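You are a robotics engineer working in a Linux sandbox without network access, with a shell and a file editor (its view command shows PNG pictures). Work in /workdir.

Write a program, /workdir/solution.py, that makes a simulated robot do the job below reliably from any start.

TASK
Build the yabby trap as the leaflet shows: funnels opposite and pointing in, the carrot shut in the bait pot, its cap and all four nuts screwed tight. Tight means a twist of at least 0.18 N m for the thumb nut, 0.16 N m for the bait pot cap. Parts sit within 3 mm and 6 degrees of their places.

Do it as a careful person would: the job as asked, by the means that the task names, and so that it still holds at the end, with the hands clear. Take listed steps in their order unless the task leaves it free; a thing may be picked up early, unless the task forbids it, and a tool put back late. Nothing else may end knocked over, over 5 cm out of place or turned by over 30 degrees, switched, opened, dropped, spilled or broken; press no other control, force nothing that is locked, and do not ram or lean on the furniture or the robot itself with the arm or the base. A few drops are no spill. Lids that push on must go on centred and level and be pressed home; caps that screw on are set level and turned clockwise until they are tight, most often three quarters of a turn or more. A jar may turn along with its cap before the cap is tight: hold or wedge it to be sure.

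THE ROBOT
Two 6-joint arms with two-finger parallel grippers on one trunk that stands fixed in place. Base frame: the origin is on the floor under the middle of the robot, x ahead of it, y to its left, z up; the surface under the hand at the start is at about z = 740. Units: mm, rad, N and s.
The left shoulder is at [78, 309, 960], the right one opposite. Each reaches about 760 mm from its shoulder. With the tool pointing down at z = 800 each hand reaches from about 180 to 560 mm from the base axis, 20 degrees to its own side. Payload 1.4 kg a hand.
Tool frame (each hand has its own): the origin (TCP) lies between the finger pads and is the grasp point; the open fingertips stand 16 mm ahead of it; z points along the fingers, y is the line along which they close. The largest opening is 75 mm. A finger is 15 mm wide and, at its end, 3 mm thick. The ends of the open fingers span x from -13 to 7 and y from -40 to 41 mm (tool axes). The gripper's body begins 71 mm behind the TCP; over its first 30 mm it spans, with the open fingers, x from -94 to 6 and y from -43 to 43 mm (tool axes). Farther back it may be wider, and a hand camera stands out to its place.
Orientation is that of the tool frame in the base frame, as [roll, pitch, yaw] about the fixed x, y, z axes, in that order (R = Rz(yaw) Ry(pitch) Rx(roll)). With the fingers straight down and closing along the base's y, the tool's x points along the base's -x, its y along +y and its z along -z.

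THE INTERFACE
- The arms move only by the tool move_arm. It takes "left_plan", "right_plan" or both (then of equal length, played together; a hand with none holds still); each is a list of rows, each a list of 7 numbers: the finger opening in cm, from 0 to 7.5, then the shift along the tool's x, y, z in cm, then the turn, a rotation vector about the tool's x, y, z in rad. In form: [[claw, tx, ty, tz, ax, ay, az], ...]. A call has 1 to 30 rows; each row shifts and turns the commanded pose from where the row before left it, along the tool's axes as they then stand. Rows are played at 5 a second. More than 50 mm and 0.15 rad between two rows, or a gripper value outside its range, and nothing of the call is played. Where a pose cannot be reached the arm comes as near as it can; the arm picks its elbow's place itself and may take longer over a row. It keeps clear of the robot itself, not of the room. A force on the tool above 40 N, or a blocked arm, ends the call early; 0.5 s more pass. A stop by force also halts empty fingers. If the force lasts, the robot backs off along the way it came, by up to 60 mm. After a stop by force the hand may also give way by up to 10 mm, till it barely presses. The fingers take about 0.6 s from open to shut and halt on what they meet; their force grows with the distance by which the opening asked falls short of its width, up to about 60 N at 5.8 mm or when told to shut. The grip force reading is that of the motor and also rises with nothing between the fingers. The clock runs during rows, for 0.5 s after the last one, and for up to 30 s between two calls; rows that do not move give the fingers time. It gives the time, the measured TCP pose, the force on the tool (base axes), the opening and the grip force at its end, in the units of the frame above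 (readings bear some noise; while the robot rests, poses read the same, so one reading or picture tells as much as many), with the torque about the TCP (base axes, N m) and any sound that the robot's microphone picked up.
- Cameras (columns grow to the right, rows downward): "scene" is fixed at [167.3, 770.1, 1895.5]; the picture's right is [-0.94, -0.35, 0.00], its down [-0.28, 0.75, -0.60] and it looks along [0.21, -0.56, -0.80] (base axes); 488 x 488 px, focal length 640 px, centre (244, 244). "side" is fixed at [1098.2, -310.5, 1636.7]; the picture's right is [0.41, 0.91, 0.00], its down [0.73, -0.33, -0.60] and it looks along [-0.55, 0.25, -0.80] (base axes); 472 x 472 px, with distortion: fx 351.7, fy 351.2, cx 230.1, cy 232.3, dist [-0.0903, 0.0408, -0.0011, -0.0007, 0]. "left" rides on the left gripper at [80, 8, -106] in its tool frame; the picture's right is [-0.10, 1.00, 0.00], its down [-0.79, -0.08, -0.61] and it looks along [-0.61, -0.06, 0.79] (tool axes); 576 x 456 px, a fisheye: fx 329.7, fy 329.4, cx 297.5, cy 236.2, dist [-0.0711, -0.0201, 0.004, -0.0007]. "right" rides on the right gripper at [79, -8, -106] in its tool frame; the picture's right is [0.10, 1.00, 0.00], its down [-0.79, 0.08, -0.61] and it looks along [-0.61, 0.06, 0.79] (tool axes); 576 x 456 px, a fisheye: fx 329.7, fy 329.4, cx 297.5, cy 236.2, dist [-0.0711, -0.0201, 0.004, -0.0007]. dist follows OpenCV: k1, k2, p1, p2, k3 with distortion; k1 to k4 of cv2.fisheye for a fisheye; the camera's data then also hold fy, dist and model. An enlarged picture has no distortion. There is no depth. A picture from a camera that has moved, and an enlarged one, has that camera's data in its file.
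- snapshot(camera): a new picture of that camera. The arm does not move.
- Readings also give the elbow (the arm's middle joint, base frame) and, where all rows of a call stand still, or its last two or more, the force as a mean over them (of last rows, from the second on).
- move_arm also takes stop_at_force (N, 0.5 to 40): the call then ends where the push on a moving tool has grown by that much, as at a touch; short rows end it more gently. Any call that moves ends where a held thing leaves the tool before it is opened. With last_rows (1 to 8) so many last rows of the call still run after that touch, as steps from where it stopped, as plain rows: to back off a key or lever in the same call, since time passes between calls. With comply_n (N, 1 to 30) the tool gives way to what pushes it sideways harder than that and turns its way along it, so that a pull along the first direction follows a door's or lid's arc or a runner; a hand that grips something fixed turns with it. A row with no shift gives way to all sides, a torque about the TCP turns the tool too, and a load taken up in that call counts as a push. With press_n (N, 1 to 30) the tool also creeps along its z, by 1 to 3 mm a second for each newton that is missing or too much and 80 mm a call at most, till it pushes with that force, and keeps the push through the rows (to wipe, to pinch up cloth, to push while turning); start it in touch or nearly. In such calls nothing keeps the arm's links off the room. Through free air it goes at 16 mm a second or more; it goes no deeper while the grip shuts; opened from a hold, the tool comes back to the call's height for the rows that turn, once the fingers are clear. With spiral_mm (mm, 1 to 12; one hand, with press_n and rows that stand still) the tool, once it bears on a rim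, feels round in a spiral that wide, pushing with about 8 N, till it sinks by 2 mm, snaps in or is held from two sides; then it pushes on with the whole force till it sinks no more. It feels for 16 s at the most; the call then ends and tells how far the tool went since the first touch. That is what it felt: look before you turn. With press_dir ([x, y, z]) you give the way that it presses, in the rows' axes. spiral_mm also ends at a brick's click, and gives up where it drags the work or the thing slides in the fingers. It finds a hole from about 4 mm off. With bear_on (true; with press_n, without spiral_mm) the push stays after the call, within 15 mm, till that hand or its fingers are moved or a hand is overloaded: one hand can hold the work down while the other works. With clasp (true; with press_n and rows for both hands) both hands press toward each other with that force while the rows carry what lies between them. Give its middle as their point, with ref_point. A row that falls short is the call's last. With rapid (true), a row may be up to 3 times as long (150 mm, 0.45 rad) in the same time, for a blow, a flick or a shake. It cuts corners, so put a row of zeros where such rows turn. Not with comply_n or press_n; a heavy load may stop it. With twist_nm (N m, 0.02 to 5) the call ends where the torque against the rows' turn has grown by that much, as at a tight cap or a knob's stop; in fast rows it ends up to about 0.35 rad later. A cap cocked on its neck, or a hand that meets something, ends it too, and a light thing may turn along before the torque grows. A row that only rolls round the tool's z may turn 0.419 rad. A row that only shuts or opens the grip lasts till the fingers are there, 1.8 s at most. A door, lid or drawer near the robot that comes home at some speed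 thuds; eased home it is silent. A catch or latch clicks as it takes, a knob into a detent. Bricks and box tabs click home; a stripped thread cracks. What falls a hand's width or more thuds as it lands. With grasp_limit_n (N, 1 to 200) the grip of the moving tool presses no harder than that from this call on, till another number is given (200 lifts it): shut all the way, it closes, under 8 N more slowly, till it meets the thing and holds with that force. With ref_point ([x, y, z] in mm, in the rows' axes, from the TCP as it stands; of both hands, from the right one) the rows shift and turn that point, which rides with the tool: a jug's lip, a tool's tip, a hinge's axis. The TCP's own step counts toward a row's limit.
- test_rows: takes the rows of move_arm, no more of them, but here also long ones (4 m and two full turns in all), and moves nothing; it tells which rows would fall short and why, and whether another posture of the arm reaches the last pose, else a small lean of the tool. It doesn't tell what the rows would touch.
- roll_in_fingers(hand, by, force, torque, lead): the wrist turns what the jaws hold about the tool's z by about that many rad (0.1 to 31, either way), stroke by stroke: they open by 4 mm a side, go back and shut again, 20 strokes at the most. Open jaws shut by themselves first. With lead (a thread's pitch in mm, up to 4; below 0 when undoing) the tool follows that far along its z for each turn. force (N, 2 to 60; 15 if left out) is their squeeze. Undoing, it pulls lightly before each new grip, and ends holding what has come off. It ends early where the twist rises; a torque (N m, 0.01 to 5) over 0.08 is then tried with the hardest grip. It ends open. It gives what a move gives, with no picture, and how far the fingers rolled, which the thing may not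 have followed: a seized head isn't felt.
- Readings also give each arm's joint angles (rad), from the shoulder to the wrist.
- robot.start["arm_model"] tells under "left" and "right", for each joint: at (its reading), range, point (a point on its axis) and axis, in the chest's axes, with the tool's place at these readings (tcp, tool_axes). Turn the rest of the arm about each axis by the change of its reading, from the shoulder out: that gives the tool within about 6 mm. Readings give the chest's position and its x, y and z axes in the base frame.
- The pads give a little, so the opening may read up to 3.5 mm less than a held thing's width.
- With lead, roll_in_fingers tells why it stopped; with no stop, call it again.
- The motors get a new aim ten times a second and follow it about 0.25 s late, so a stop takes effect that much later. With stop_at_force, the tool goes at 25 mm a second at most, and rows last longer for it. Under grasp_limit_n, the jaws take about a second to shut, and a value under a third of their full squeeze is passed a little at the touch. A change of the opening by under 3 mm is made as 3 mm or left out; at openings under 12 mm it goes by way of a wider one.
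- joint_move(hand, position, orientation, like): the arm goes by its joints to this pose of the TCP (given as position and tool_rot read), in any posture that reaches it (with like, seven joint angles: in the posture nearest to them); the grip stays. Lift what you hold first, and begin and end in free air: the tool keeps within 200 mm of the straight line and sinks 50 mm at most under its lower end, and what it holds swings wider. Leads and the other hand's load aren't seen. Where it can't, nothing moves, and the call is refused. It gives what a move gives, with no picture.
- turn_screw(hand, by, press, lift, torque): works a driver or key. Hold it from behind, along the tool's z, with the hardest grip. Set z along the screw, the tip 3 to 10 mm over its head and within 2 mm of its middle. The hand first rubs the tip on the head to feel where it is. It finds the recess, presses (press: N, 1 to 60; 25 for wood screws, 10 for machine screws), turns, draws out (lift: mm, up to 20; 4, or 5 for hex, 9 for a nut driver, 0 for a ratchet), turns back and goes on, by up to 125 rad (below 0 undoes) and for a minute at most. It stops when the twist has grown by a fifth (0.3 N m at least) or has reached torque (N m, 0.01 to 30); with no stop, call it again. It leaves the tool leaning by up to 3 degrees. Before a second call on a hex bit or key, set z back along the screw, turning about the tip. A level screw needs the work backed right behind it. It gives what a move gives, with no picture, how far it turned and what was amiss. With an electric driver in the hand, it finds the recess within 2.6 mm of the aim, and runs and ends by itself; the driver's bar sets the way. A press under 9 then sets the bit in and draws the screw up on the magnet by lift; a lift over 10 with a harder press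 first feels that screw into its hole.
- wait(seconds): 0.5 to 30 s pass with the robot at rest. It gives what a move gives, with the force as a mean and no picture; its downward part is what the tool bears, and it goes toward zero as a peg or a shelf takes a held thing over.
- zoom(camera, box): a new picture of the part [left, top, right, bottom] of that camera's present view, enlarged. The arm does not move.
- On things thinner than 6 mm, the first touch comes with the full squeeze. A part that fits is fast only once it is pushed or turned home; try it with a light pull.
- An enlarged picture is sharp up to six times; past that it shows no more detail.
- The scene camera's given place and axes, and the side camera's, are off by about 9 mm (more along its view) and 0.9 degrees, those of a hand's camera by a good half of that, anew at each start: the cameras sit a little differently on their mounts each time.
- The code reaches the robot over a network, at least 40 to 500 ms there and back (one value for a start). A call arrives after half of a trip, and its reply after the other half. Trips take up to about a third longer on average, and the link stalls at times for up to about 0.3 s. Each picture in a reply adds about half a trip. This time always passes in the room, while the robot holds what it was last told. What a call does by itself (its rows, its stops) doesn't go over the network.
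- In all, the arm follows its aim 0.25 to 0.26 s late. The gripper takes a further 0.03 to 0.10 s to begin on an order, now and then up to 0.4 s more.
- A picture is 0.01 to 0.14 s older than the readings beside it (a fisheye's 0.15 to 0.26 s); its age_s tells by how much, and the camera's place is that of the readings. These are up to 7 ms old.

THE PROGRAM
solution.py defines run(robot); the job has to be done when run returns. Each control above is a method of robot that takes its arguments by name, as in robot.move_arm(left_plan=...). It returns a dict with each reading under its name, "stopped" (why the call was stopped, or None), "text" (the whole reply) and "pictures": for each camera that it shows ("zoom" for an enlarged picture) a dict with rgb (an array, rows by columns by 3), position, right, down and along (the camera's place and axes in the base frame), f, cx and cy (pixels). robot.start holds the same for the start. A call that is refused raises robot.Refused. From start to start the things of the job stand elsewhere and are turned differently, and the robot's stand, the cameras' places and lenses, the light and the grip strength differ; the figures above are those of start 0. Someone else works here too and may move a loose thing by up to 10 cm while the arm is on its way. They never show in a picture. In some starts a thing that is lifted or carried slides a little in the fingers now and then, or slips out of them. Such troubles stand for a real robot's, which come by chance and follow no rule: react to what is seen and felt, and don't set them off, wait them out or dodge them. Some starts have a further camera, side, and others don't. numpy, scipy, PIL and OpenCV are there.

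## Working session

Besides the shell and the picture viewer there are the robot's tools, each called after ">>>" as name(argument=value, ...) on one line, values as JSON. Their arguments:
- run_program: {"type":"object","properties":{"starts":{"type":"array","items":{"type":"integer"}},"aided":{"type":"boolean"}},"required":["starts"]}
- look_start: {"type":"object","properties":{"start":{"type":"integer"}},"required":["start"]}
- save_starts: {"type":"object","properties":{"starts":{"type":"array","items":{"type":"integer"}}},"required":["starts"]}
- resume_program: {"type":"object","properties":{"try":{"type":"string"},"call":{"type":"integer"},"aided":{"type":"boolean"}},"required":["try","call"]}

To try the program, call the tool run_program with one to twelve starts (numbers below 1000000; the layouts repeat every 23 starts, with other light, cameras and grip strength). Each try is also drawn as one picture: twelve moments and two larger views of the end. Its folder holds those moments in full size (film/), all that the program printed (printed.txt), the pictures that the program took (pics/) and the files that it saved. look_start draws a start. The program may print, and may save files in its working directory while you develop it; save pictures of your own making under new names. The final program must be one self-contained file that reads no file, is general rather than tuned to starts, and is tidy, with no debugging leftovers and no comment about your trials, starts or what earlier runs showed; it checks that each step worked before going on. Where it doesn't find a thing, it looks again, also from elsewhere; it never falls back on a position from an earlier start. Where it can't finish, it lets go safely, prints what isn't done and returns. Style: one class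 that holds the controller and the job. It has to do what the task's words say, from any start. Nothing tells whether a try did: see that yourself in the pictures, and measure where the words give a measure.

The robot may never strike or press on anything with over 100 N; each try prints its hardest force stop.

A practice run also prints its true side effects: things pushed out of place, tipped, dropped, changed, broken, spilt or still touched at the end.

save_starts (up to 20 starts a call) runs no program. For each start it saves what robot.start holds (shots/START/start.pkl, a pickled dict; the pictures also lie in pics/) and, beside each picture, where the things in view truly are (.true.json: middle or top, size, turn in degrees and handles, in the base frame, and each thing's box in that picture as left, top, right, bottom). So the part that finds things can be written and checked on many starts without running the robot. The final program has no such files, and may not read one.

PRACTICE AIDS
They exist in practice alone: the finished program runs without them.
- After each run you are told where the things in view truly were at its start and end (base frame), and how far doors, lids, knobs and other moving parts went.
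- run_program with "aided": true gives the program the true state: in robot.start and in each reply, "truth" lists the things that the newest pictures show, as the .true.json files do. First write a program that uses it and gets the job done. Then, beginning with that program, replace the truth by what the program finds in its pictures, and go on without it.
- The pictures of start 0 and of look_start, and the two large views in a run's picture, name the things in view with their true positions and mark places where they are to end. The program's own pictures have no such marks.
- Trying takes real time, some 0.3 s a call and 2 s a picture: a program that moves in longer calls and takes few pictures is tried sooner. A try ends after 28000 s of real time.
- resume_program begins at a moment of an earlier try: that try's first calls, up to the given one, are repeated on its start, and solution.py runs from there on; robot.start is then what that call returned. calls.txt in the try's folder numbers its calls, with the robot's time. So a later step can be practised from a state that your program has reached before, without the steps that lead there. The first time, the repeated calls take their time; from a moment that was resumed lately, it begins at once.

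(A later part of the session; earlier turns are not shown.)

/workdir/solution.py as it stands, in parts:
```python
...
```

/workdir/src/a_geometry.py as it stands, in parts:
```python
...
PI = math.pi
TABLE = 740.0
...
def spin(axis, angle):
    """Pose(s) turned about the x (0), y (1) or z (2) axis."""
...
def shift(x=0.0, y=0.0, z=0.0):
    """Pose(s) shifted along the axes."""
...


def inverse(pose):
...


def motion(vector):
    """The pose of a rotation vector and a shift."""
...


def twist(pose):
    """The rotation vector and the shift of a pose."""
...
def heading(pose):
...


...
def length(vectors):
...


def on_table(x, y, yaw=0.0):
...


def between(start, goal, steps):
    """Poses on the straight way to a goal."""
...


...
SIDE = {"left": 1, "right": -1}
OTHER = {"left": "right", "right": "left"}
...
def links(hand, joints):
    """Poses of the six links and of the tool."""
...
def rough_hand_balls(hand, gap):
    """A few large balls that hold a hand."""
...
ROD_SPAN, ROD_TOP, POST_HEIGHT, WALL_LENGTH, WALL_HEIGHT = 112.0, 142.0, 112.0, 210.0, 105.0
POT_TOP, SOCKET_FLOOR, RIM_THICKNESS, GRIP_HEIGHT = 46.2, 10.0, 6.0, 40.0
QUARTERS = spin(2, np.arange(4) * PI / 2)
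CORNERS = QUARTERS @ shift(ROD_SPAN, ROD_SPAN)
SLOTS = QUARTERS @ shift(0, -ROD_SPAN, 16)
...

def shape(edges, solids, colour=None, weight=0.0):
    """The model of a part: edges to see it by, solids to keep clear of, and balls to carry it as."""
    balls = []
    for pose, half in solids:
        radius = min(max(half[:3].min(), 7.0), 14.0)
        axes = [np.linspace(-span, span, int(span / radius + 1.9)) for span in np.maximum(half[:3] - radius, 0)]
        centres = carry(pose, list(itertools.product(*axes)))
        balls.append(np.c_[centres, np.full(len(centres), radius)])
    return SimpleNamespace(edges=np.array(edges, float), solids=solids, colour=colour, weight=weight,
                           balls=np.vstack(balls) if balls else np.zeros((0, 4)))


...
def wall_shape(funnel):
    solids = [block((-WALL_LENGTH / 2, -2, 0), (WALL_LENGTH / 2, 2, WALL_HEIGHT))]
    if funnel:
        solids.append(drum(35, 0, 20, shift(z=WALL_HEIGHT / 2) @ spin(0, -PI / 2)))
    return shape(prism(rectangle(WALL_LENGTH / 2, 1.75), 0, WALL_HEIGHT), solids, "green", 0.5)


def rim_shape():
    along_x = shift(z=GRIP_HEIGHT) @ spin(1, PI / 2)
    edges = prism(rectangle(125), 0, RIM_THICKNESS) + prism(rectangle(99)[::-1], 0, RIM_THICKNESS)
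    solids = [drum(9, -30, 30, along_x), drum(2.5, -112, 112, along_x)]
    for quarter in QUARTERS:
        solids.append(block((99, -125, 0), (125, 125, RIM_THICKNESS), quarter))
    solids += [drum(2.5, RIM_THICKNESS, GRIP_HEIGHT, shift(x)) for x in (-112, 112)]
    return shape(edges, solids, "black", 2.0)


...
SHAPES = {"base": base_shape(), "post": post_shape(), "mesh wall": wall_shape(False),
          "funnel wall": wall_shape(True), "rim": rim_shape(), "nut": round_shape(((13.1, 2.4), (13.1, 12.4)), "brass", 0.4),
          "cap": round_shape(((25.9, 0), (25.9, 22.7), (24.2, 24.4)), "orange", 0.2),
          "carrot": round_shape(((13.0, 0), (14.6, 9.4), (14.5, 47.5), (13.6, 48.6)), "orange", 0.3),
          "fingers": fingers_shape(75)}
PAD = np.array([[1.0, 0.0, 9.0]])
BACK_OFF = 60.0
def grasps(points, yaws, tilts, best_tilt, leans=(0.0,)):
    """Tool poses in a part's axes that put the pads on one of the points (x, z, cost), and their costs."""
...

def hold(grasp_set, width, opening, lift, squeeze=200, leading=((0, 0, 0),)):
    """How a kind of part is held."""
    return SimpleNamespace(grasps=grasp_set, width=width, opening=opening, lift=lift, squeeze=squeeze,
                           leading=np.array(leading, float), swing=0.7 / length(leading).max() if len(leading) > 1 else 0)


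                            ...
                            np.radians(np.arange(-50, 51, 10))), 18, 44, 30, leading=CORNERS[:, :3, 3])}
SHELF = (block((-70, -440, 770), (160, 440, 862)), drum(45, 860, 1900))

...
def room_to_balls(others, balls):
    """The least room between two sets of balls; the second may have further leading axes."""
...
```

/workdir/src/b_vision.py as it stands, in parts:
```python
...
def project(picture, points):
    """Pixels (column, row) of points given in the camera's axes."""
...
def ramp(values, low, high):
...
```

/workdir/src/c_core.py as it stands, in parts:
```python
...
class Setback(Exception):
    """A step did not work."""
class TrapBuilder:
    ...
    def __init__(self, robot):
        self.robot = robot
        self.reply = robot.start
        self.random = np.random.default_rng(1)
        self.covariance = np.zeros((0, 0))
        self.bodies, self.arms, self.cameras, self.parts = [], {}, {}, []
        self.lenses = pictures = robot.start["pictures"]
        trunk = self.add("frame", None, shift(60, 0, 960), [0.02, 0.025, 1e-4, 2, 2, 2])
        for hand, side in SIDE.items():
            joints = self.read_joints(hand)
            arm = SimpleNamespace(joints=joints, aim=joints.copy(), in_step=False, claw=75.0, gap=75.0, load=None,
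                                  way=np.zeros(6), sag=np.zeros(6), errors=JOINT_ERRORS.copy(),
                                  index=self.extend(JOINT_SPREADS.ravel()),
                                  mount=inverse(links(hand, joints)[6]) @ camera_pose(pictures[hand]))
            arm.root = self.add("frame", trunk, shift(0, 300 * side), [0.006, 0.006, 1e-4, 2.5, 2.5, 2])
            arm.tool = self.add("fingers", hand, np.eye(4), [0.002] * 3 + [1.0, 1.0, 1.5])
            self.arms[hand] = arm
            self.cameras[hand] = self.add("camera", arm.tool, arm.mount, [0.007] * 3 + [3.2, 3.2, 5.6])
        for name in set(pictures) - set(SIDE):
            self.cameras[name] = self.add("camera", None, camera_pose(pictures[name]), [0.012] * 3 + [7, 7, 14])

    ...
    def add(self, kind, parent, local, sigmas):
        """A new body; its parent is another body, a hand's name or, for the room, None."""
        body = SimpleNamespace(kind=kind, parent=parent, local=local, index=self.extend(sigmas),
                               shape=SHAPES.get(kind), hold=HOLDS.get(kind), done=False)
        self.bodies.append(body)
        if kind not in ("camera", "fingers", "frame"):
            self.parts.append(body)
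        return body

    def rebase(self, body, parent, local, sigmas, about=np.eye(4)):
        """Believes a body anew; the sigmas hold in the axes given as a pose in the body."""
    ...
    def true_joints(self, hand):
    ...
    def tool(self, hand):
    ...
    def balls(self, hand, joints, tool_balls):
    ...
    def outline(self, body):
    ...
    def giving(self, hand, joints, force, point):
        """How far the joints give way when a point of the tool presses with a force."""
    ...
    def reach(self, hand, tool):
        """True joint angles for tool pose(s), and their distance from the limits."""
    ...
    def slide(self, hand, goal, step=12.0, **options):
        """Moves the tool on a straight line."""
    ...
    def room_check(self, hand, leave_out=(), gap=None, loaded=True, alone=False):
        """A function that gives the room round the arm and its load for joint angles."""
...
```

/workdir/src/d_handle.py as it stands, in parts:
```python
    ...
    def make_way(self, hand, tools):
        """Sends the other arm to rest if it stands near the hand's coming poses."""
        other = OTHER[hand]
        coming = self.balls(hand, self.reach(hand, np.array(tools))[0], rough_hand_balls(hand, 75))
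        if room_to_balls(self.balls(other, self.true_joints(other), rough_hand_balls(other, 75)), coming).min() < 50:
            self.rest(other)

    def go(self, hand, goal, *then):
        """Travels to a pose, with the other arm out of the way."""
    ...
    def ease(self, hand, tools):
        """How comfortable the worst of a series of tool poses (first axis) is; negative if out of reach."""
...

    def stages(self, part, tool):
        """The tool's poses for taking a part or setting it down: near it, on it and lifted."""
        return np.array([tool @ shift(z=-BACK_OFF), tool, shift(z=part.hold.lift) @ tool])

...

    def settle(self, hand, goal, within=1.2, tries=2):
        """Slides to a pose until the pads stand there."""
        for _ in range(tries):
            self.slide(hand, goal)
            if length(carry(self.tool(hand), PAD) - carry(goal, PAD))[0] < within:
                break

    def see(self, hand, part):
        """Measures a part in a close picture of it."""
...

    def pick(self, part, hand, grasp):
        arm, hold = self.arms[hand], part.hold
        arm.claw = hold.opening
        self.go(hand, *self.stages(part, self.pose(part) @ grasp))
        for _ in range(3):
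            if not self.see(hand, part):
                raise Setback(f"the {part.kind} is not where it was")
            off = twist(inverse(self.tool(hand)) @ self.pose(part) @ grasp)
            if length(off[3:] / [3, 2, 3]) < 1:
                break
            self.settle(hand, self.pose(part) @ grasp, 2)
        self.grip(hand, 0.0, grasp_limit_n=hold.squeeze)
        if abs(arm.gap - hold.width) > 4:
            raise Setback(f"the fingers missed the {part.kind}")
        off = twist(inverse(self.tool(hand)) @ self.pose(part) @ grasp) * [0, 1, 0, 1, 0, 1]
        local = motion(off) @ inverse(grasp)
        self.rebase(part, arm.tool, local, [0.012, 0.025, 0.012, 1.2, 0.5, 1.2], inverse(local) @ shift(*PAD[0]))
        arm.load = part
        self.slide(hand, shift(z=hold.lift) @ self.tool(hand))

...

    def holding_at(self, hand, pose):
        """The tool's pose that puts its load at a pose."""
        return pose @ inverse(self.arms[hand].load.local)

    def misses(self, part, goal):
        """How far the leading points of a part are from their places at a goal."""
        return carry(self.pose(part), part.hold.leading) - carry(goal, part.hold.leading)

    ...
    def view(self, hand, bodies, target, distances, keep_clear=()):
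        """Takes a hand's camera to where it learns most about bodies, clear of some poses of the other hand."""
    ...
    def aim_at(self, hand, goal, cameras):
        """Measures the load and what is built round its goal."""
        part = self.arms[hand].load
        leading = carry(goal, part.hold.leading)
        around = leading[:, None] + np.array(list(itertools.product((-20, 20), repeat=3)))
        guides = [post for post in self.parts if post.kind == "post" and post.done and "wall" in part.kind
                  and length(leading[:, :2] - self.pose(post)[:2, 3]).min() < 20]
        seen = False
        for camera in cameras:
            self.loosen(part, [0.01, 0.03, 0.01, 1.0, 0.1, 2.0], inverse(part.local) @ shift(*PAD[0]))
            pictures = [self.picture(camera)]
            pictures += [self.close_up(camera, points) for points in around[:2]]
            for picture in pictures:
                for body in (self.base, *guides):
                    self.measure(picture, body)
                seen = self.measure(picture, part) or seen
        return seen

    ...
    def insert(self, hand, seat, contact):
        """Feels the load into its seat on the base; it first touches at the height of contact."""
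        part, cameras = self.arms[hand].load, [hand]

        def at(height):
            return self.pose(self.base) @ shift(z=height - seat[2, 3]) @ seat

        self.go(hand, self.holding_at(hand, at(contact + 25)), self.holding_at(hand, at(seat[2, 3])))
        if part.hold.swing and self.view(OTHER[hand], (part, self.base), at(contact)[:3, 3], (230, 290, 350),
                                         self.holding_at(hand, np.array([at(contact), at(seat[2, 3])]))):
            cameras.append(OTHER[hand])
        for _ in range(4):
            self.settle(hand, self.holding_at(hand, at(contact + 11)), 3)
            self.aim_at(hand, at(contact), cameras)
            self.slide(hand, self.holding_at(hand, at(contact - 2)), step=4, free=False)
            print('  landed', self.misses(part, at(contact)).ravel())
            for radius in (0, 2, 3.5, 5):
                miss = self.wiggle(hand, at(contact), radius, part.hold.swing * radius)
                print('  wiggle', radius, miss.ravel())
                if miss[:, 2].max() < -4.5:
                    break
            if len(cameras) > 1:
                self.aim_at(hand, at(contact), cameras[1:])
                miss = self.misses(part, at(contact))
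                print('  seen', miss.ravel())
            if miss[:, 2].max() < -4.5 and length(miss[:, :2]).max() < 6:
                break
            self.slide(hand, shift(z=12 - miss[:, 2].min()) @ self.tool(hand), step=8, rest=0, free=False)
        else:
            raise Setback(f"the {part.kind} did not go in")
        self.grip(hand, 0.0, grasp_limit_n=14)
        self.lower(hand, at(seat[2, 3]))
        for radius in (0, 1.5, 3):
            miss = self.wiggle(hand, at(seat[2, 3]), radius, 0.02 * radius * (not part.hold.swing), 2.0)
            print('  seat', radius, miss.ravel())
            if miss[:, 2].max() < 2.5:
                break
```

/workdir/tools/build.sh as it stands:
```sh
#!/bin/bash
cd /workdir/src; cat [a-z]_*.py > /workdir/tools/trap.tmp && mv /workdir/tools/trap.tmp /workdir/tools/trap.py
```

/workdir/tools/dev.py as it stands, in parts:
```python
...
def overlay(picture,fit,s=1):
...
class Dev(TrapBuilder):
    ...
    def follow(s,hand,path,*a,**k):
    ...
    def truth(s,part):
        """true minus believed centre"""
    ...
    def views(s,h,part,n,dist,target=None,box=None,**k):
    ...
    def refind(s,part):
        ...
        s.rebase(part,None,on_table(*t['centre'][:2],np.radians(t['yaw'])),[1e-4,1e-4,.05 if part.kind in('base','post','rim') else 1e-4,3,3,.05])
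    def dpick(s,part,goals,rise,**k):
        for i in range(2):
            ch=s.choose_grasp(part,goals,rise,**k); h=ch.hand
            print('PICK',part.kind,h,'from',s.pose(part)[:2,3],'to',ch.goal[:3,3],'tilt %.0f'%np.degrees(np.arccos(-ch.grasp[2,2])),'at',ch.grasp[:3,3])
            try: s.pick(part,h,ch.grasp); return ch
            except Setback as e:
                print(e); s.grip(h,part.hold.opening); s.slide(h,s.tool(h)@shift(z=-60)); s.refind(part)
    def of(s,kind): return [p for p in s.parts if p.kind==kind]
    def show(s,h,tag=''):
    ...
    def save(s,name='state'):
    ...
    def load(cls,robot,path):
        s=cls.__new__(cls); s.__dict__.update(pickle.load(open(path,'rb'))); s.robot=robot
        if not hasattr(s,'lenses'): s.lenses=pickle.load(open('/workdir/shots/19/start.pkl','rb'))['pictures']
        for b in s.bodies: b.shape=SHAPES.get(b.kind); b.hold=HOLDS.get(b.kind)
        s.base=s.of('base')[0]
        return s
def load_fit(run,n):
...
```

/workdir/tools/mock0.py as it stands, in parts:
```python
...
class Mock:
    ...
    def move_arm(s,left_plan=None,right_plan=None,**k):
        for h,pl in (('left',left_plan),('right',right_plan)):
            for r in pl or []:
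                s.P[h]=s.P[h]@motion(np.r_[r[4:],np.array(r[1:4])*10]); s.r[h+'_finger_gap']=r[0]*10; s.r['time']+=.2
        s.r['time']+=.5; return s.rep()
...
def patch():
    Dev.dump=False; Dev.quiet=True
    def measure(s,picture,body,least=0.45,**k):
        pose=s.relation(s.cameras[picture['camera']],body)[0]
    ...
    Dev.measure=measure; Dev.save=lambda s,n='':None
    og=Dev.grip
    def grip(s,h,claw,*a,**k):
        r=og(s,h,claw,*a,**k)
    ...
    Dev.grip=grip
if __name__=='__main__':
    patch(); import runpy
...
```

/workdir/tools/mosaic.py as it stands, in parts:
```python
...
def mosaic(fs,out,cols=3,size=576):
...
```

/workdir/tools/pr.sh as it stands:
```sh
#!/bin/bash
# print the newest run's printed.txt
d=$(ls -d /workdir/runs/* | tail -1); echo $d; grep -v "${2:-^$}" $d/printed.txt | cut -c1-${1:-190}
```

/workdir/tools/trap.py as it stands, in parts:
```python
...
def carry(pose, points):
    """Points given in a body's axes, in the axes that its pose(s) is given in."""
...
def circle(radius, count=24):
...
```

```bash
cd /workdir; cat runs/015_start19/solution.py; cut -c1-170 runs/015_start19/printed.txt | tail -25
```

```text
import sys; sys.path.insert(0,'/workdir/tools')
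from dev import *
def run(robot):
    s=Dev.load(robot,'/workdir/runs/013_start19/s2.pkl'); base=s.of('base')[0]; part=s.of('cap')[0]; h='right'; a=s.arms[h]; s.quiet=True
    yaw=heading(s.pose(part))-heading(s.pose(base)); G=inverse(part.local); B=s.pose(base)
    def turn(y0,y1,z0,z1,**k):
        u=np.linspace(0,1,int(abs(y1-y0)/.12)+2)[1:]
        r=s.follow(h,s.reach(h,B@shift(z=z0+(z1-z0)*u)@spin(2,y0+(y1-y0)*u)@G)[0],free=False,**k); s.show(h,'turn %.2f q6 %.2f'%(y1-y0,a.joints[5])); return r
    ys=yaw+np.arange(-3,3,.05); m=s.reach(h,B@shift(z=40)@spin(2,ys)@G)[1]; hi,lo=ys[m>.15].max(),ys[m>.15].min(); print(hi,lo,yaw)
    turn(yaw,hi,62,62); s.settle(h,B@shift(z=58)@spin(2,hi)@G)
    s.slide(h,B@shift(z=41)@spin(2,hi)@G,step=4,free=False); s.show(h,'on'); s.truth(part)
    z=42; s.grip(h,0,grasp_limit_n=35)
    for k in range(7):
        dz=4*(hi-lo)/2/PI
        r=turn(hi,lo,z,z-dz,twist_nm=.3); z-=dz; s.truth(part)
        if r: break
        s.grip(h,75); turn(lo,hi,z,z); s.grip(h,0); s.show(h,'grip')
    s.save('s4')
    s.call('wait',seconds=1); s.show(h,'wait')
    s.grip(h,0,grasp_limit_n=200)
    for i in range(8):
        s.call('move_arm',right_plan=[[0,0,0,0,0,0,.025]]*2); s.show(h,'more q6 %.3f'%a.joints[5])
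        if i%2: s.truth(part)
    s.truth(base)
  TRUTH cap [302, 7, 794] yaw -73 tilt 0 z [781, 807] -belief [ 1.8 -3.3 -0.9] (yaw -61.3 tilt 0.4)
turn 4.00 q6 -1.89 #83 r t 154 tcp [301.7   8.8 806.2] lag [ -3 -11   0  -1  -1  -2] F [-0.1, 2.9, -0.6] T [0.0, -0.05, -0.03] gap 75.0 0.0
grip #84 r t 156 tcp [301.2   8.7 806.1] lag [ -3 -11   0  -3   1  -2] F [-0.8, 0.8, 0.0] T [0.03, -0.1, 0.02] gap 51.0 30.8
turn -4.00 q6 1.88 #86 r t 167 tcp [302.5   7.8 803.5] lag [  6 -11   1  -2  -5   4] F [4.1, 2.8, -0.1] T [-0.02, 0.08, 0.05] gap 51.0 31.1
  TRUTH cap [302, 7, 791] yaw 58 tilt 0 z [779, 804] -belief [-0.  -1.7  1.7] (yaw -61.6 tilt 0.1)
turn 4.00 q6 -1.89 #90 r t 178 tcp [301.5  10.4 804. ] lag [ -6 -16  12 -10  -2  -5] F [2.3, 4.3, -0.9] T [0.01, -0.02, 0.0] gap 75.0 0.0
grip #91 r t 180 tcp [300.9   8.9 804. ] lag [ -4 -10   2  -5   0  -1] F [0.5, 1.5, 0.8] T [-0.37, 0.07, -0.05] gap 50.7 31.0
  STOPPED move_arm stopped in row 16 (right hand): the torque grew by the amount asked; the commanded pose is now the measured one
turn -4.00 q6 -0.39 #92 r t 186 tcp [303.3  10.4 802.6] lag [0 0 0 0 0 0] F [0.8, 2.0, 0.7] T [-0.02, -0.06, -0.02] gap 50.4 29.9 stopped in row 16 (right hand): the torq
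  TRUTH cap [302, 7, 791] yaw -30 tilt 0 z [778, 803] -belief [-1.  -2.4  2.7] (yaw 78.2 tilt 0.3)
SAVED s4 at call 93
wait #94 r t 188 tcp [303.1  10.4 802.6] lag [ 0  0 -1  0  0  0] F [1.4, 1.5, 0.8] T [-0.05, -0.01, 0.01] gap 50.4 30.2
more q6 -0.386 #96 r t 190 tcp [303.3  10.  802.5] lag [ 1  0 -1  1  0 -7] F [-0.1, 0.1, 0.0] T [-0.03, 0.12, 0.32] gap 50.4 52.3
more q6 -0.374 #97 r t 192 tcp [302.8   9.8 802.5] lag [  1   0  -1  -1  -1 -19] F [-3.2, -5.1, 0.5] T [0.07, 0.11, 0.73] gap 50.1 52.9
  TRUTH cap [301, 7, 791] yaw -31 tilt 0 z [778, 803] -belief [-1.4 -1.7  2.7] (yaw 77.1 tilt 0.3)
more q6 -0.336 #99 r t 193 tcp [301.7   9.9 802.6] lag [  3   1  -2   0  -1 -56] F [-2.9, -4.6, 0.4] T [0.05, 0.11, 0.73] gap 50.1 52.8
more q6 -0.286 #100 r t 194 tcp [300.6   9.6 802.6] lag [   7    0    0   -2    1 -106] F [-3.9, -6.3, 0.6] T [0.15, 0.1, 0.69] gap 50.1 52.5
  TRUTH cap [299, 7, 791] yaw -36 tilt 0 z [778, 803] -belief [-1.2 -1.6  2.7] (yaw 71.7 tilt 0.2)
more q6 -0.244 #102 r t 195 tcp [300.2  10.1 802.5] lag [  10   -5    8   -8    1 -149] F [-3.2, -3.2, 0.0] T [0.04, 0.08, 0.75] gap 50.1 52.6
more q6 -0.206 #103 r t 196 tcp [300.7  10.2 802.2] lag [  15   -6    9   -5    2 -187] F [-2.5, -2.0, 0.2] T [0.02, 0.0, 0.76] gap 50.1 52.8
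  TRUTH cap [298, 7, 790] yaw -39 tilt 0 z [778, 803] -belief [-2.2 -2.2  2. ] (yaw 66.6 tilt 0.2)
more q6 -0.161 #105 r t 198 tcp [300.5   9.9 802.2] lag [  21   -7   10   -6    4 -232] F [-3.3, -3.3, 1.0] T [0.03, 0.05, 0.76] gap 50.1 51.5
more q6 -0.119 #106 r t 199 tcp [300.3  10.1 802.4] lag [  25   -7   12   -7    2 -273] F [-0.3, 0.3, 0.9] T [0.02, 0.06, 0.79] gap 50.1 51.7
  TRUTH cap [298, 7, 790] yaw -44 tilt 0 z [778, 803] -belief [-1.8 -2.2  1.9] (yaw 61.1 tilt 0.1)
  TRUTH base [298, 7, 811] yaw 169 tilt 0 z [740, 882] -belief [-3.9 -0.8  0. ] (yaw -177.7 tilt 0.0)
```

```bash
cd /workdir; python3 - <<'E'
p='src/a_geometry.py'; s=open(p).read()
old=s[s.index('def hold(grasp_set'):s.index('SHELF = (')]
new='''def hold(grasp_set, width, opening, lift, squeeze=200):
    """A way to hold a part: the grasps, the fingers' gap on it and before it, and how far it is first lifted."""
    return SimpleNamespace(grasps=grasp_set[0], costs=grasp_set[1], width=width, opening=opening, lift=lift,
                           squeeze=squeeze)


ALL_ROUND, BOTH_WAYS = np.arange(24) * PI / 12, (0, PI)
TILTS = np.radians([0, 10, 20, 30, 37, 44, 50])
WALL_PINCH = WALL_HEIGHT - 9
WALL_HOLD = hold(grasps([(x, WALL_PINCH, abs(x) / 80) for x in (0, -25, 25, -50)], BOTH_WAYS, TILTS[:6], 0.35), 3, 26, 45)
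HOLDS = {"nut": hold(grasps([(0, 9.5, 0)], ALL_ROUND, TILTS, 0), 25, 48, 35),
         "upright nut": hold(grasps([(0, 9.5, 0)], ALL_ROUND, [0], 0), 25, 48, 35),
         "cap": hold(grasps([(0, 17, 0)], ALL_ROUND, TILTS, 0), 51, 75, 35),
         "upright cap": hold(grasps([(0, 17, 0)], ALL_ROUND, [0], 0), 51, 75, 35),
         "carrot": hold(grasps([(0, 46, 0)], ALL_ROUND, TILTS, 0), 29, 54, 35, 20),
         "post": hold(grasps([(0, 80, 0), (0, 95, 0.2), (0, 105, 0.5)], ALL_ROUND[::6], np.r_[TILTS, 0.98, 1.08], 0.45),
                      22, 48, 30),
         "mesh wall": WALL_HOLD, "funnel wall": WALL_HOLD,
         "give wall": hold(grasps([(-70, WALL_PINCH, 0)], BOTH_WAYS, TILTS[4:5], 0), 3, 26, 45),
         "take wall": hold(grasps([(-50, WALL_PINCH, 0)], BOTH_WAYS, TILTS[5:6], 0), 3, 30, 0),
         "rim": hold(grasps([(x, GRIP_HEIGHT, abs(x) / 60) for x in (0, -18)], BOTH_WAYS, TILTS[:6], 0.2,
                            np.radians(np.arange(-50, 51, 10))), 18, 44, 30),
         "wire": hold(grasps([(x, GRIP_HEIGHT - 3, 0) for x in (-60, -85)], BOTH_WAYS, TILTS, 0.5), 4, 34, 0),
         "base": hold(grasps([(0, 36, 0)], ALL_ROUND, TILTS, 0.5), 43, 75, 0)}
'''
s=s.replace(old,new)
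s=s.replace('def shape(edges, solids, colour=None, weight=0.0):\n    """The model of a part: edges to see it by, solids to keep clear of, and balls to carry it as."""',
 'def shape(edges, solids, colour=None, weight=0.0, leading=((0, 0, 0),)):\n    """The model of a part: edges to see it by, solids and balls that fill it, and the points that enter first."""')
s=s.replace('''colour=colour, weight=weight,
''','''colour=colour, weight=weight,
                           leading=np.array(leading, float),
''')
s=s.replace('solids, "green", 0.5)','solids, "green", 0.5,\n                 [(end * WALL_LENGTH / 2, 0, 0) for end in (-1, 1)])')
s=s.replace('solids, "black", 2.0)','solids, "black", 2.0, CORNERS[:, :3, 3])')
open(p,'w').write(s)
p='src/c_core.py'; s=open(p).read()
s=s.replace("shape=SHAPES.get(kind), hold=HOLDS.get(kind), done=False)","shape=SHAPES.get(kind), done=False)")
s=s.replace("gap=75.0, load=None,","gap=75.0, load=None, hold=None,")
open(p,'w').write(s)
p='src/d_handle.py'; s=open(p).read()
s=s.replace('part.hold.leading','part.shape.leading')
s=s.replace('''        coming = self.balls(hand, self.reach(hand, np.array(tools))[0], rough_hand_balls(hand, 75))
        if room_to_balls(self.balls(other, self.true_joints(other), rough_hand_balls(other, 75)), coming).min() < 50:
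''','''        coming = self.balls(hand, self.reach(hand, np.array(tools))[0], rough_hand_balls(hand, 75))
        standing = self.balls(other, self.true_joints(other), rough_hand_balls(other, 75))
        if self.arms[other].load is None and room_to_balls(standing, coming).min() < 50:
''')
old=s[s.index('    def stages(self'):s.index('    def settle(self')]
new='''    @staticmethod
    def stages(hold, tool):
        """The tool's poses for taking a part: near it, on it and lifted."""
        return np.array([tool @ shift(z=-BACK_OFF), tool, shift(z=hold.lift) @ tool])

    def choose_grasp(self, part, hold, goals, rise, hands=SIDE):
        """The best hand, grasp and goal for taking a part to one of some goals, or None."""
        taking = self.pose(part) @ hold.grasps
        placing = np.array(goals)[:, None] @ hold.grasps
        options = []
        for hand in hands:
            at_part = self.ease(hand, self.stages(hold, taking))
            at_goal = self.ease(hand, np.array([placing, shift(z=rise) @ placing]))
            cost = hold.costs + 0.05 / (at_part + 0.03) + 0.1 / (at_goal + 0.03)
            cost += 0.1 * np.abs(self.reach(hand, placing)[0][..., 5]) + 0.1 * np.abs(self.reach(hand, taking)[0][..., 5])
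            good = (at_part > 0.03) & (at_goal > 0.06)
            options += [(cost[goal, grasp], hand, goal, grasp) for goal, grasp in np.argwhere(good)]
        rooms = {hand: self.room_check(hand, [part], hold.opening, alone=True) for hand in hands}
        known, best = {}, (np.inf, None)
        for cost, hand, goal, grasp in sorted(options)[:400]:
            if cost > best[0]:
                break
            if (hand, grasp) not in known:
                tools = np.vstack([self.stages(hold, taking[grasp]), [taking[grasp] @ shift(z=-BACK_OFF / 2)]])
                known[hand, grasp] = rooms[hand](self.reach(hand, tools)[0]).min()
            if known[hand, grasp] > 1:
                tools = np.array([placing[goal, grasp], shift(z=rise) @ placing[goal, grasp]])
                room = min(known[hand, grasp], rooms[hand](self.reach(hand, tools)[0]).min())
                if room > 1 and cost + 2 / room < best[0]:
                    best = cost + 2 / room, SimpleNamespace(hand=hand, hold=hold, grasp=hold.grasps[grasp], goal=goal)
        return best[1]

'''
s=s.replace(old,new)
old=s[s.index('    def pick(self'):s.index('    def holding_at(self')]
new='''    def take(self, part, choice):
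        """Closes a hand on a part, after a look from near it and another from between the fingers."""
        hand, hold, grasp = choice.hand, choice.hold, choice.grasp
        arm = self.arms[hand]
        arm.claw = hold.opening
        self.go(hand, *self.stages(hold, self.pose(part) @ grasp))
        for _ in range(3):
            if not self.see(hand, part):
                raise Setback(f"the {part.kind} is not where it was")
            off = twist(inverse(self.tool(hand)) @ self.pose(part) @ grasp)
            if length(off[3:] / [3, 2, 3]) < 1:
                break
            self.settle(hand, self.pose(part) @ grasp, 2)
        self.grip(hand, 0.0, grasp_limit_n=hold.squeeze)
        if abs(arm.gap - hold.width) > min(4, 0.6 * hold.width):
            raise Setback(f"the fingers missed the {part.kind}")
        off = twist(inverse(self.tool(hand)) @ self.pose(part) @ grasp) * [0, 1, 0, 1, 0, 1]
        local = motion(off) @ inverse(grasp)
        self.rebase(part, arm.tool, local, [0.012, 0.025, 0.012, 1.2, 0.5, 1.2], inverse(local) @ shift(*PAD[0]))
        arm.load, arm.hold = part, hold

    def pick(self, part, choice):
        self.take(part, choice)
        self.slide(choice.hand, shift(z=choice.hold.lift) @ self.tool(choice.hand))

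    def release(self, hand):
        """Stops pressing, opens the fingers and backs off."""
        arm = self.arms[hand]
        self.slide(hand, self.tool(hand), free=False, rest=0)
        arm.load = None
        self.grip(hand, arm.hold.opening, grasp_limit_n=200)
        self.slide(hand, self.tool(hand) @ shift(z=-BACK_OFF), step=18, rest=0)

    def leave_on_table(self, hand, doubt):
        """Lets go of a load that stands on the table, and measures it there."""
        part = self.arms[hand].load
        pose, turn = self.pose(part), 1e-4 if part.kind in ROUND else doubt / 100
        self.rebase(part, None, on_table(*pose[:2, 3], heading(pose)), [1e-4, 1e-4, turn, doubt, doubt, 0.05])
        self.release(hand)
        return self.see(hand, part)

    def drag(self, part, choice, goal, friction):
        """Draws a part over the table to a goal."""
        hand = choice.hand
        self.take(part, choice)
        for _ in range(3):
            way = (goal @ choice.grasp - self.tool(hand))[:3, 3] * [1, 1, 0]
            if length(way) < 6:
                break
            path = self.reach(hand, between(self.tool(hand), goal @ choice.grasp, int(length(way) / 8) + 4))[0]
            pull = friction * ramp(np.arange(len(path)), -1, 2)[:, None] * way / length(way)
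            self.follow(hand, path, free=False, push=self.giving(hand, path, pull, PAD[0]))
            self.show(hand, 'drag')
        self.leave_on_table(hand, 8)

    def hand_over(self, part, goals, rise):
        """Turns a wall round by passing it from hand to hand over the trap; gives the second hand's choice."""
        give, take = HOLDS["give wall"], HOLDS["take wall"]
        x, y, yaw = (grid.ravel() for grid in np.meshgrid(np.arange(200, 420, 30), np.arange(-150, 151, 30), ALL_ROUND))
        stations, options = shift(x, y, TABLE + ROD_TOP + 25) @ spin(2, yaw), []
        for giver, way in itertools.product(SIDE, (0, 1)):
            first, second = give.grasps[way], take.grasps[1 - way]
            at_station = np.minimum(self.ease(giver, self.stages(take, stations @ first)),
                                    self.ease(OTHER[giver], self.stages(take, stations @ second)))
            at_goal = self.ease(OTHER[giver], np.array([goals, shift(z=rise) @ goals]) @ second)
            station = np.argmax(at_station - 0.1 * np.abs(self.reach(giver, stations @ first)[0][:, 5])
                                - 0.1 * np.abs(self.reach(OTHER[giver], stations @ second)[0][:, 5]))
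            least = min(self.ease(giver, self.stages(give, self.pose(part) @ first)), at_station[station], at_goal.max())
            options.append((least, giver, way, station, at_goal.argmax()))
        least, giver, way, station, goal = max(options)
        print('hand over', options, stations[station][:3, 3], heading(stations[station]))
        if least < 0.03:
            raise Setback(f"the {part.kind} cannot be handed over")
        self.pick(part, SimpleNamespace(hand=giver, hold=give, grasp=give.grasps[way]))
        self.go(giver, self.holding_at(giver, stations[station]))
        choice = SimpleNamespace(hand=OTHER[giver], hold=take, grasp=take.grasps[1 - way], goal=goal)
        if self.view(choice.hand, [part], self.outline(part).mean(0), (230, 290)):
            self.see(choice.hand, part)
        self.take(part, choice)
        self.release(giver)
        return choice

'''
s=s.replace(old,new)
s=s.replace("for points in around[:2]]","for points in around]")
s=s.replace('''        part, cameras = self.arms[hand].load, [hand]
''','''        part, cameras = self.arms[hand].load, [hand]
        span = length(part.shape.leading).max()
''')
s=s.replace("if part.hold.swing and self.view(","if span and self.view(")
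s=s.replace("radius, part.hold.swing * radius)","radius, 0.7 * radius / span if span else 0)")
s=s.replace("0.02 * radius * (not part.hold.swing), 2.0)","0 if span else 0.02 * radius, 2.0)")
s+='''        self.rebase(part, self.base, seat, [0.004, 0.004, 0.004 if span else 0.03, 0.5, 0.5, 3])
        self.release(hand)
'''
open(p,'w').write(s)
p='src/a_geometry.py'; s=open(p).read()
s=s.replace('PAD = np.array','ROUND = ("nut", "cap", "carrot")\nPAD = np.array')
open(p,'w').write(s)
p='tools/dev.py'; s=open(p).read()
old=s[s.index('    def dpick('):s.index('    def of(s')]
new='''    def dpick(s,part,goals,rise,hold=None,**k):
        for i in range(2):
            ch=s.choose_grasp(part,HOLDS[hold or part.kind],goals,rise,**k)
            if ch is None: print('no grasp for',part.kind); return
            h=ch.hand
            print('PICK',part.kind,h,'from',s.pose(part)[:2,3],'to',goals[ch.goal][:3,3],'tilt %.0f'%np.degrees(np.arccos(-ch.grasp[2,2])),'at',ch.grasp[:3,3])
            try: s.pick(part,ch); return ch
            except Setback as e:
                print(e); s.grip(h,ch.hold.opening); s.slide(h,s.tool(h)@shift(z=-60)); s.refind(part)
'''
s=s.replace(old,new).replace("; b.hold=HOLDS.get(b.kind)","")
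open(p,'w').write(s)
p='tools/mock0.py'; s=open(p).read()
old=s[s.index("    og=Dev.grip"):s.index("if __name__")]
new='''    og=Dev.grip; ot=Dev.take
    def take(s,part,ch): s.robot.width=ch.hold.width; return ot(s,part,ch)
    def grip(s,h,claw,*a,**k):
        r=og(s,h,claw,*a,**k)
        if claw==0: s.arms[h].gap=s.robot.r[h+'_finger_gap']=s.robot.width
        return r
    Dev.grip=grip; Dev.take=take
    ol=Dev.load.__func__
    def load(cls,robot,path):
        s=ol(cls,robot,path)
        for h,a in s.arms.items(): robot.P[h]=links(h,a.aim)[6]
        return s
    Dev.load=classmethod(load)
'''
s=s.replace(old,new).replace("s.r[h+'_finger_gap']=r[0]*10","s.r[h+'_finger_gap']=r[0]*10 or s.width or 0")
open(p,'w').write(s)
E
tools/build.sh; cat > solution.py <<'E'
import sys; sys.path.insert(0,'/workdir/tools')
from dev import *
def run(robot):
    np.set_printoptions(precision=1)
    s=Dev.load(robot,'/workdir/runs/023_start19/mesh.pkl'); base=s.base; s.nfit=0
    slots=sorted([m for m in SLOTS if abs((s.pose(base)@m)[0,1])<.7],key=lambda m:(s.pose(base)@m)[1,3])
    for w,slot in zip(sorted(s.of('funnel wall'),key=lambda p:s.pose(p)[1,3]),slots):
        goals=s.pose(base)@slot[None]
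        ch=s.dpick(w,goals,125) or s.hand_over(w,goals,125); h=ch.hand
        s.truth(w)
        s.insert(h,slot,122); s.see(OTHER[h],w); s.truth(w); w.done=True
        s.truth(base)
    s.save('walls')
    rim=s.of('rim')[0]
    s.views('right',rim,2,(250,320))
    goal=shift(-130)@s.pose(rim)
    ch=s.choose_grasp(rim,HOLDS['wire'],[goal],0); print(ch.hand,ch.grasp)
    s.drag(rim,ch,goal,2); s.truth(rim)
    s.save('dragged')
    seats=[shift(z=122)@q for q in QUARTERS if abs((s.pose(base)@q)[0,0])>.7]
    ch=s.dpick(rim,s.pose(base)@seats,45); h=ch.hand; s.truth(rim)
    s.insert(h,seats[ch.goal],142); s.see(h,rim); s.truth(rim); s.truth(base)
    s.save('rim')
E
cd /tmp; python3 /workdir/tools/mock0.py 19 2>&1 | grep -v "wiggle\|lower\|seat\|seen\|landed" | tail -20 | cut -c1-300
```

```text
PICK funnel wall left from [551.3 251. ] to [305.8 -99.3 756. ] tilt 30 at [ -3.6   0.  104.3]
  TRUTH funnel wall [551, 260, 800] yaw 2 tilt 2 z [747, 853] -belief [ -2.6  11.6 -54.4] (yaw 1.7 tilt 0.9)
Traceback (most recent call last):
  File "/workdir/tools/mock0.py", line 58, in <module>
    runpy.run_path('/workdir/solution.py')['run'](Mock(int(sys.argv[1])))
    ~~~~~~~~~~~~~~~~~~~~~~~~~~~~~~~~~~~~~~~~~~~~~^^^^^^^^^^^^^^^^^^^^^^^^
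  File "/workdir/solution.py", line 11, in run
    s.insert(h,slot,122); s.see(OTHER[h],w); s.truth(w); w.done=True
    ~~~~~~~~^^^^^^^^^^^^
  File "/workdir/tools/trap.py", line 1289, in insert
    raise Setback(f"the {part.kind} did not go in")
trap.Setback: the funnel wall did not go in
```

>>> resume_program(try="023_start19", call=187, aided=true)

```text
start 19: the program crashed; ended at 519 s after 107 calls; force stops 0; side effects: none; picture: runs/024_start19/film.png
truly, at the start (base frame, mm): yabby trap base middle [301.0, 7.0, 811.0], turned -177.0 degrees; corner post middle [362.0, 451.0, 796.0], turned -102.0 degrees; mesh wall middle [556.0, 143.0, 800.0], turned 2.0 degrees; corner post middle [420.0, 386.0, 796.0], turned -99.0 degrees; mesh wall middle [554.0, 197.0, 800.0], turned 2.0 degrees; corner post middle [465.0, 511.0, 796.0], turned -89.0 degrees; funnel wall middle [551.0, 260.0, 800.0], turned 2.0 degrees; corner post middle [354.0, 334.0, 796.0], turned -70.0 degrees; funnel wall middle [550.0, 314.0, 800.0], turned 2.0 degrees; carrot chunk middle [428.0, -336.0, 764.0], turned -105.0 degrees; top rim middle [767.0, -253.0, 764.0], turned -5.0 degrees; thumb nut middle [344.0, -422.0, 746.0], turned 110.0 degrees; thumb nut middle [302.0, -204.0, 746.0], turned 41.0 degrees; thumb nut middle [543.0, -369.0, 746.0], turned -108.0 degrees; thumb nut middle [521.0, -574.0, 746.0], turned -37.0 degrees; bait pot cap middle [497.0, -134.0, 752.0], turned -16.0 degrees
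truly, at the end (base frame, mm): yabby trap base middle [307.0, 12.0, 811.0], turned 180.0 degrees; corner post middle [419.0, -100.0, 806.0], turned 179.0 degrees; mesh wall middle [418.0, 12.0, 808.0], turned -90.0 degrees; corner post middle [194.0, 124.0, 806.0], turned -91.0 degrees; mesh wall middle [195.0, 12.0, 808.0], turned -90.0 degrees; corner post middle [418.0, 123.0, 806.0], turned -90.0 degrees; funnel wall middle [308.0, -90.0, 808.0], turned 0.0 degrees; corner post middle [195.0, -99.0, 806.0], turned -88.0 degrees; funnel wall middle [305.0, 114.0, 808.0], turned 180.0 degrees; carrot chunk middle [428.0, -336.0, 764.0], turned -105.0 degrees; top rim middle [632.0, -253.0, 764.0], turned -5.0 degrees; thumb nut middle [344.0, -422.0, 746.0], turned 110.0 degrees; thumb nut middle [302.0, -204.0, 746.0], turned 41.0 degrees; thumb nut middle [525.0, -383.0, 746.0], turned -69.0 degrees; thumb nut middle [521.0, -574.0, 746.0], turned -37.0 degrees; bait pot cap middle [491.0, -134.0, 752.0], turned -19.0 degrees
8 move [ 0.   0.1 -0.1  0.   0.4  1.6] (0.04s)
  TRUTH funnel wall [305, 114, 808] yaw 180 tilt 0 z [756, 861] -belief [ -1.8 -11.4  -2. ] (yaw 179.8 tilt 0.0)
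  TRUTH base [307, 12, 811] yaw 180 tilt 0 z [740, 882] -belief [ 0.5 -1.5  0. ] (yaw 179.8 tilt 0.0)
SAVED walls at call 256
  fit 34 pic 258 right rim OK match 0.84 n 233 surprise 1.0 stout 0.1 move [-0.  -0.1 -0.5 -0.2  0.4  1.6] (0.10s)
  fit 35 pic 260 right rim OK match 0.86 n 219 surprise 1.2 stout 0.5 move [ 0.   0.1  0.1 -0.2  0.8 -0.1] (0.05s)
right [[ -0.8   0.    0.6 -89.6]
 [  0.    1.    0.    0. ]
 [ -0.6   0.   -0.8  44.8]
 [  0.    0.    0.    1. ]]
  fit 36 pic 262 right rim OK match 0.80 n 220 surprise 1.6 stout 1.1 move [ 0.  -0.  -0.1 -0.  -0.7  0.7] (0.06s)
  fit 37 pic 265 right rim OK match 0.80 n 266 surprise 2.4 stout 1.7 move [-0.   0.1  0.1 -0.9  0.4 -1.1] (0.05s)
  fit 38 pic 268 right rim OK match 0.79 n 264 surprise 2.5 stout 1.9 move [ 0.  -0.   0.   0.1  0.4  0.6] (0.05s)
drag #270 r t 494 tcp [ 544.4 -243.9  784. ] lag [  3 -18  -9   3   8   6] F [5.5, 0.6, -0.9] T [0.01, 0.08, 0.04] gap 5.1 54.0
  fit 39 pic 274 right rim OK match 0.93 n 213 surprise 1.6 stout 1.3 move [-0.  -0.1  0.5  0.1 -1.8  0.6] (0.08s)
  TRUTH rim [632, -254, 764] yaw -5 tilt 0 z [740, 789] -belief [ 0.4 -0.4 21. ] (yaw -4.7 tilt 0.0)
SAVED dragged at call 275
PICK rim right from [ 631.6 -253.6] to [306.7  13.4 862. ] tilt 30 at [-3.6  0.  48.3]
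  fit 40 pic 277 right rim OK match 0.95 n 183 surprise 1.5 stout 1.2 move [ 0.   0.1 -0.1 -0.1  0.2 -0.4] (0.05s)
  fit 41 pic 279 right rim OK match 0.95 n 177 surprise 2.0 stout 1.7 move [ 0.   0.  -0.   0.1 -0.  -0.4] (0.01s)
the fingers missed the rim
PICK rim right from [ 632. -254.] to [306.7  13.4 862. ] tilt 30 at [-3.6  0.  48.3]
  fit 42 pic 286 right rim OK match 0.97 n 180 surprise 1.1 stout 1.0 move [-0.   0.   0.1 -0.   0.5 -0.3] (0.07s)
  fit 43 pic 289 right rim OK match 0.95 n 175 surprise 1.8 stout 1.5 move [ 0.  -0.   0.  -0.1  0.6 -0. ] (0.01s)
the fingers missed the rim
Traceback (most recent call last):
  File "solution.py", line 21, in run
    ch=s.dpick(rim,s.pose(base)@seats,45); h=ch.hand; s.truth(rim)
                                             ^^^^^^^
AttributeError: 'NoneType' object has no attribute 'hand'
```

```bash
cd /workdir; tools/pr.sh 150 "post \(OK\|REJ\)\|base OK" | head -60; python3 - <<'E'
import sys; sys.path.insert(0,'/workdir/tools')
from dev import *
from mosaic import mosaic
ims=[]
for n in (34,35,38,41):
    d=load_fit('runs/024_start19',n); im=overlay(d['pic'],d['fit']); p=d['fit'].pose
    for x in (-112,-100,-60,-30,0,30,60,100,112):
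        for z in (40,):
            u=project(d['pic'],carry(p,[[x,0,z]]))[0]; cv2.circle(im,tuple(int(v) for v in u),2,(255,0,0),-1)
    ims.append(im)
mosaic(ims,'v/z.png',2,640)
E
```

```text
/workdir/runs/024_start19
PICK funnel wall left from [551.3 251. ] to [305.8 -99.3 756. ] tilt 30 at [ -3.6   0.  104.3]
  fit 1 pic 189 left funnel wall OK match 0.84 n 96 surprise 2.0 stout -0.2 move [-2.4  0.2 -0.2  0.3 -2.3 -0.9] (0.10s)
  fit 2 pic 192 left funnel wall OK match 0.80 n 66 surprise 1.8 stout -1.2 move [-0.   0.1  0.  -0.1 -0.7  0.2] (0.06s)
  TRUTH funnel wall [553, 260, 843] yaw 2 tilt 3 z [790, 896] -belief [3.6 9.2 0.9] (yaw 1.6 tilt 2.7)
  fit 6 pic 198 left funnel wall OK match 0.86 n 26 surprise 0.6 stout 0.0 move [-0.3  0.  -0.2 -0.1 -0.8  0.4] (0.05s)
  fit 10 pic 199 left funnel wall OK match 0.91 n 82 surprise 0.9 stout 0.3 move [ 0.1  0.6 -0.1 -1.   0.2  0. ] (0.05s)
  fit 11 pic 200 left base REJECTED none (0.00s)
  fit 14 pic 200 left funnel wall OK match 0.94 n 79 surprise 0.8 stout 0.3 move [ 0.1 -0.2 -0.   0.3  0.1  0.2] (0.04s)
  landed [-0.7 -0.4 -1.4 -0.7 -0.5 -2.5]
  wiggle 0 [-0.5  0.2 -2.1 -0.5 -0.1 -2.7]
  wiggle 2 [-0.3 -1.4 -3.2 -0.3 -1.9 -2.7]
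  wiggle 3.5 [-0.4 -2.8 -3.3 -0.4 -2.4 -2.9]
  wiggle 5 [ -4.3   1.4  -8.9  -4.4   1.  -13.8]
  lower [-3.7  0.9 -1.7 -3.8  0.5 -4.2]
  lower [-3.4  1.3 -0.  -3.4  1.  -2.4]
  lower [-3.   1.  -1.1 -3.   1.3 -3.8]
  lower [-2.2  1.   0.2 -2.2  0.5 -1.7]
  seat 0 [-2.4  1.   0.1 -2.5  0.3 -1.9]
  fit 15 pic 215 right funnel wall OK match 0.91 n 90 surprise 1.0 stout -0.8 move [ 0.2 -0.   0.1 -0.1  0.9  0.3] (0.09s)
  TRUTH funnel wall [308, -90, 808] yaw 0 tilt 0 z [756, 861] -belief [ 1.8  8.8 -0.3] (yaw -0.1 tilt 0.1)
  TRUTH base [307, 12, 811] yaw 180 tilt 0 z [740, 882] -belief [ 0.5 -1.2  0. ] (yaw 179.8 tilt 0.0)
no grasp for funnel wall
hand over [(np.float64(0.3204213604998216), 'left', 0, np.int64(1171), np.int64(0)), (np.float64(-1.0644889102058857), 'left', 1, np.int64(1159), np.i
  fit 16 pic 219 left funnel wall OK match 0.81 n 118 surprise 2.6 stout -0.8 move [-3.7  0.   0.  -0.  -2.7 -0.5] (0.07s)
  fit 17 pic 222 left funnel wall OK match 0.83 n 62 surprise 2.4 stout -1.3 move [-0.1 -0.  -0.1  0.1 -1.1 -1. ] (0.07s)
  fit 18 pic 227 right funnel wall OK match 0.92 n 146 surprise 1.7 stout -0.9 move [ 0.3  0.1  0.1 -1.3  1.5  2.1] (0.08s)
  fit 19 pic 229 right funnel wall OK match 0.68 n 90 surprise 1.5 stout -0.1 move [-0.2  0.   0.1 -0.6 -0.7  0.2] (0.06s)
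  fit 20 pic 231 right funnel wall OK match 0.68 n 44 surprise 2.6 stout 0.2 move [-0.   0.1  0.2 -0.4 -1.3  0.7] (0.05s)
  TRUTH funnel wall [209, 30, 969] yaw -75 tilt 1 z [914, 1023] -belief [8.6 0.3 0.5] (yaw -74.8 tilt 1.2)
  fit 24 pic 240 right funnel wall OK match 0.94 n 38 surprise 1.1 stout -0.9 move [-0.3 -0.5  0.1  0.6 -0.7  0.5] (0.04s)
  fit 25 pic 241 right base REJECTED none (0.00s)
  fit 28 pic 241 right funnel wall OK match 0.96 n 106 surprise 1.0 stout -0.3 move [ 0.  -0.2  0.1  0.2 -0.2 -0.5] (0.06s)
  fit 32 pic 242 right funnel wall OK match 0.96 n 97 surprise 1.1 stout -0.7 move [-0.   0.2 -0.  -0.7 -0.1  0.1] (0.01s)
  landed [-0.1  1.  -0.6 -0.1  1.1  0.1]
  wiggle 0 [-1.3 -1.7 -6.6 -1.2 -1.8 -4.6]
  lower [-2.1 -0.8 -5.7 -2.1 -0.7 -4.1]
  lower [-1.4 -1.2 -5.3 -1.4 -1.1 -3.6]
  lower [-1.8 -0.9 -5.2 -1.8 -1.  -4. ]
  lower [-1.3 -1.4 -1.  -1.3 -1.   0.3]
  seat 0 [-1.6 -0.6 -1.3 -1.6 -0.8  0.2]
  fit 33 pic 254 left funnel wall OK match 0.88 n 57 surprise 1.0 stout -0.8 move [ 0.   0.1 -0.1  0.   0.4  1.6] (0.04s)
  TRUTH funnel wall [305, 114, 808] yaw 180 tilt 0 z [756, 861] -belief [ -1.8 -11.4  -2. ] (yaw 179.8 tilt 0.0)
  TRUTH base [307, 12, 811] yaw 180 tilt 0 z [740, 882] -belief [ 0.5 -1.5  0. ] (yaw 179.8 tilt 0.0)
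SAVED walls at call 256
  fit 34 pic 258 right rim OK match 0.84 n 233 surprise 1.0 stout 0.1 move [-0.  -0.1 -0.5 -0.2  0.4  1.6] (0.10s)
  fit 35 pic 260 right rim OK match 0.86 n 219 surprise 1.2 stout 0.5 move [ 0.   0.1  0.1 -0.2  0.8 -0.1] (0.05s)
right [[ -0.8   0.    0.6 -89.6]
 [  0.    1.    0.    0. ]
 [ -0.6   0.   -0.8  44.8]
 [  0.    0.    0.    1. ]]
  fit 36 pic 262 right rim OK match 0.80 n 220 surprise 1.6 stout 1.1 move [ 0.  -0.  -0.1 -0.  -0.7  0.7] (0.06s)
  fit 37 pic 265 right rim OK match 0.80 n 266 surprise 2.4 stout 1.7 move [-0.   0.1  0.1 -0.9  0.4 -1.1] (0.05s)
  fit 38 pic 268 right rim OK match 0.79 n 264 surprise 2.5 stout 1.9 move [ 0.  -0.   0.   0.1  0.4  0.6] (0.05s)
drag #270 r t 494 tcp [ 544.4 -243.9  784. ] lag [  3 -18  -9   3   8   6] F [5.5, 0.6, -0.9] T [0.01, 0.08, 0.04] gap 5.1 54.0
  fit 39 pic 274 right rim OK match 0.93 n 213 surprise 1.6 stout 1.3 move [-0.  -0.1  0.5  0.1 -1.8  0.6] (0.08s)
  TRUTH rim [632, -254, 764] yaw -5 tilt 0 z [740, 789] -belief [ 0.4 -0.4 21. ] (yaw -4.7 tilt 0.0)
SAVED dragged at call 275
PICK rim right from [ 631.6 -253.6] to [306.7  13.4 862. ] tilt 30 at [-3.6  0.  48.3]
  fit 40 pic 277 right rim OK match 0.95 n 183 surprise 1.5 stout 1.2 move [ 0.   0.1 -0.1 -0.1  0.2 -0.4] (0.05s)
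```

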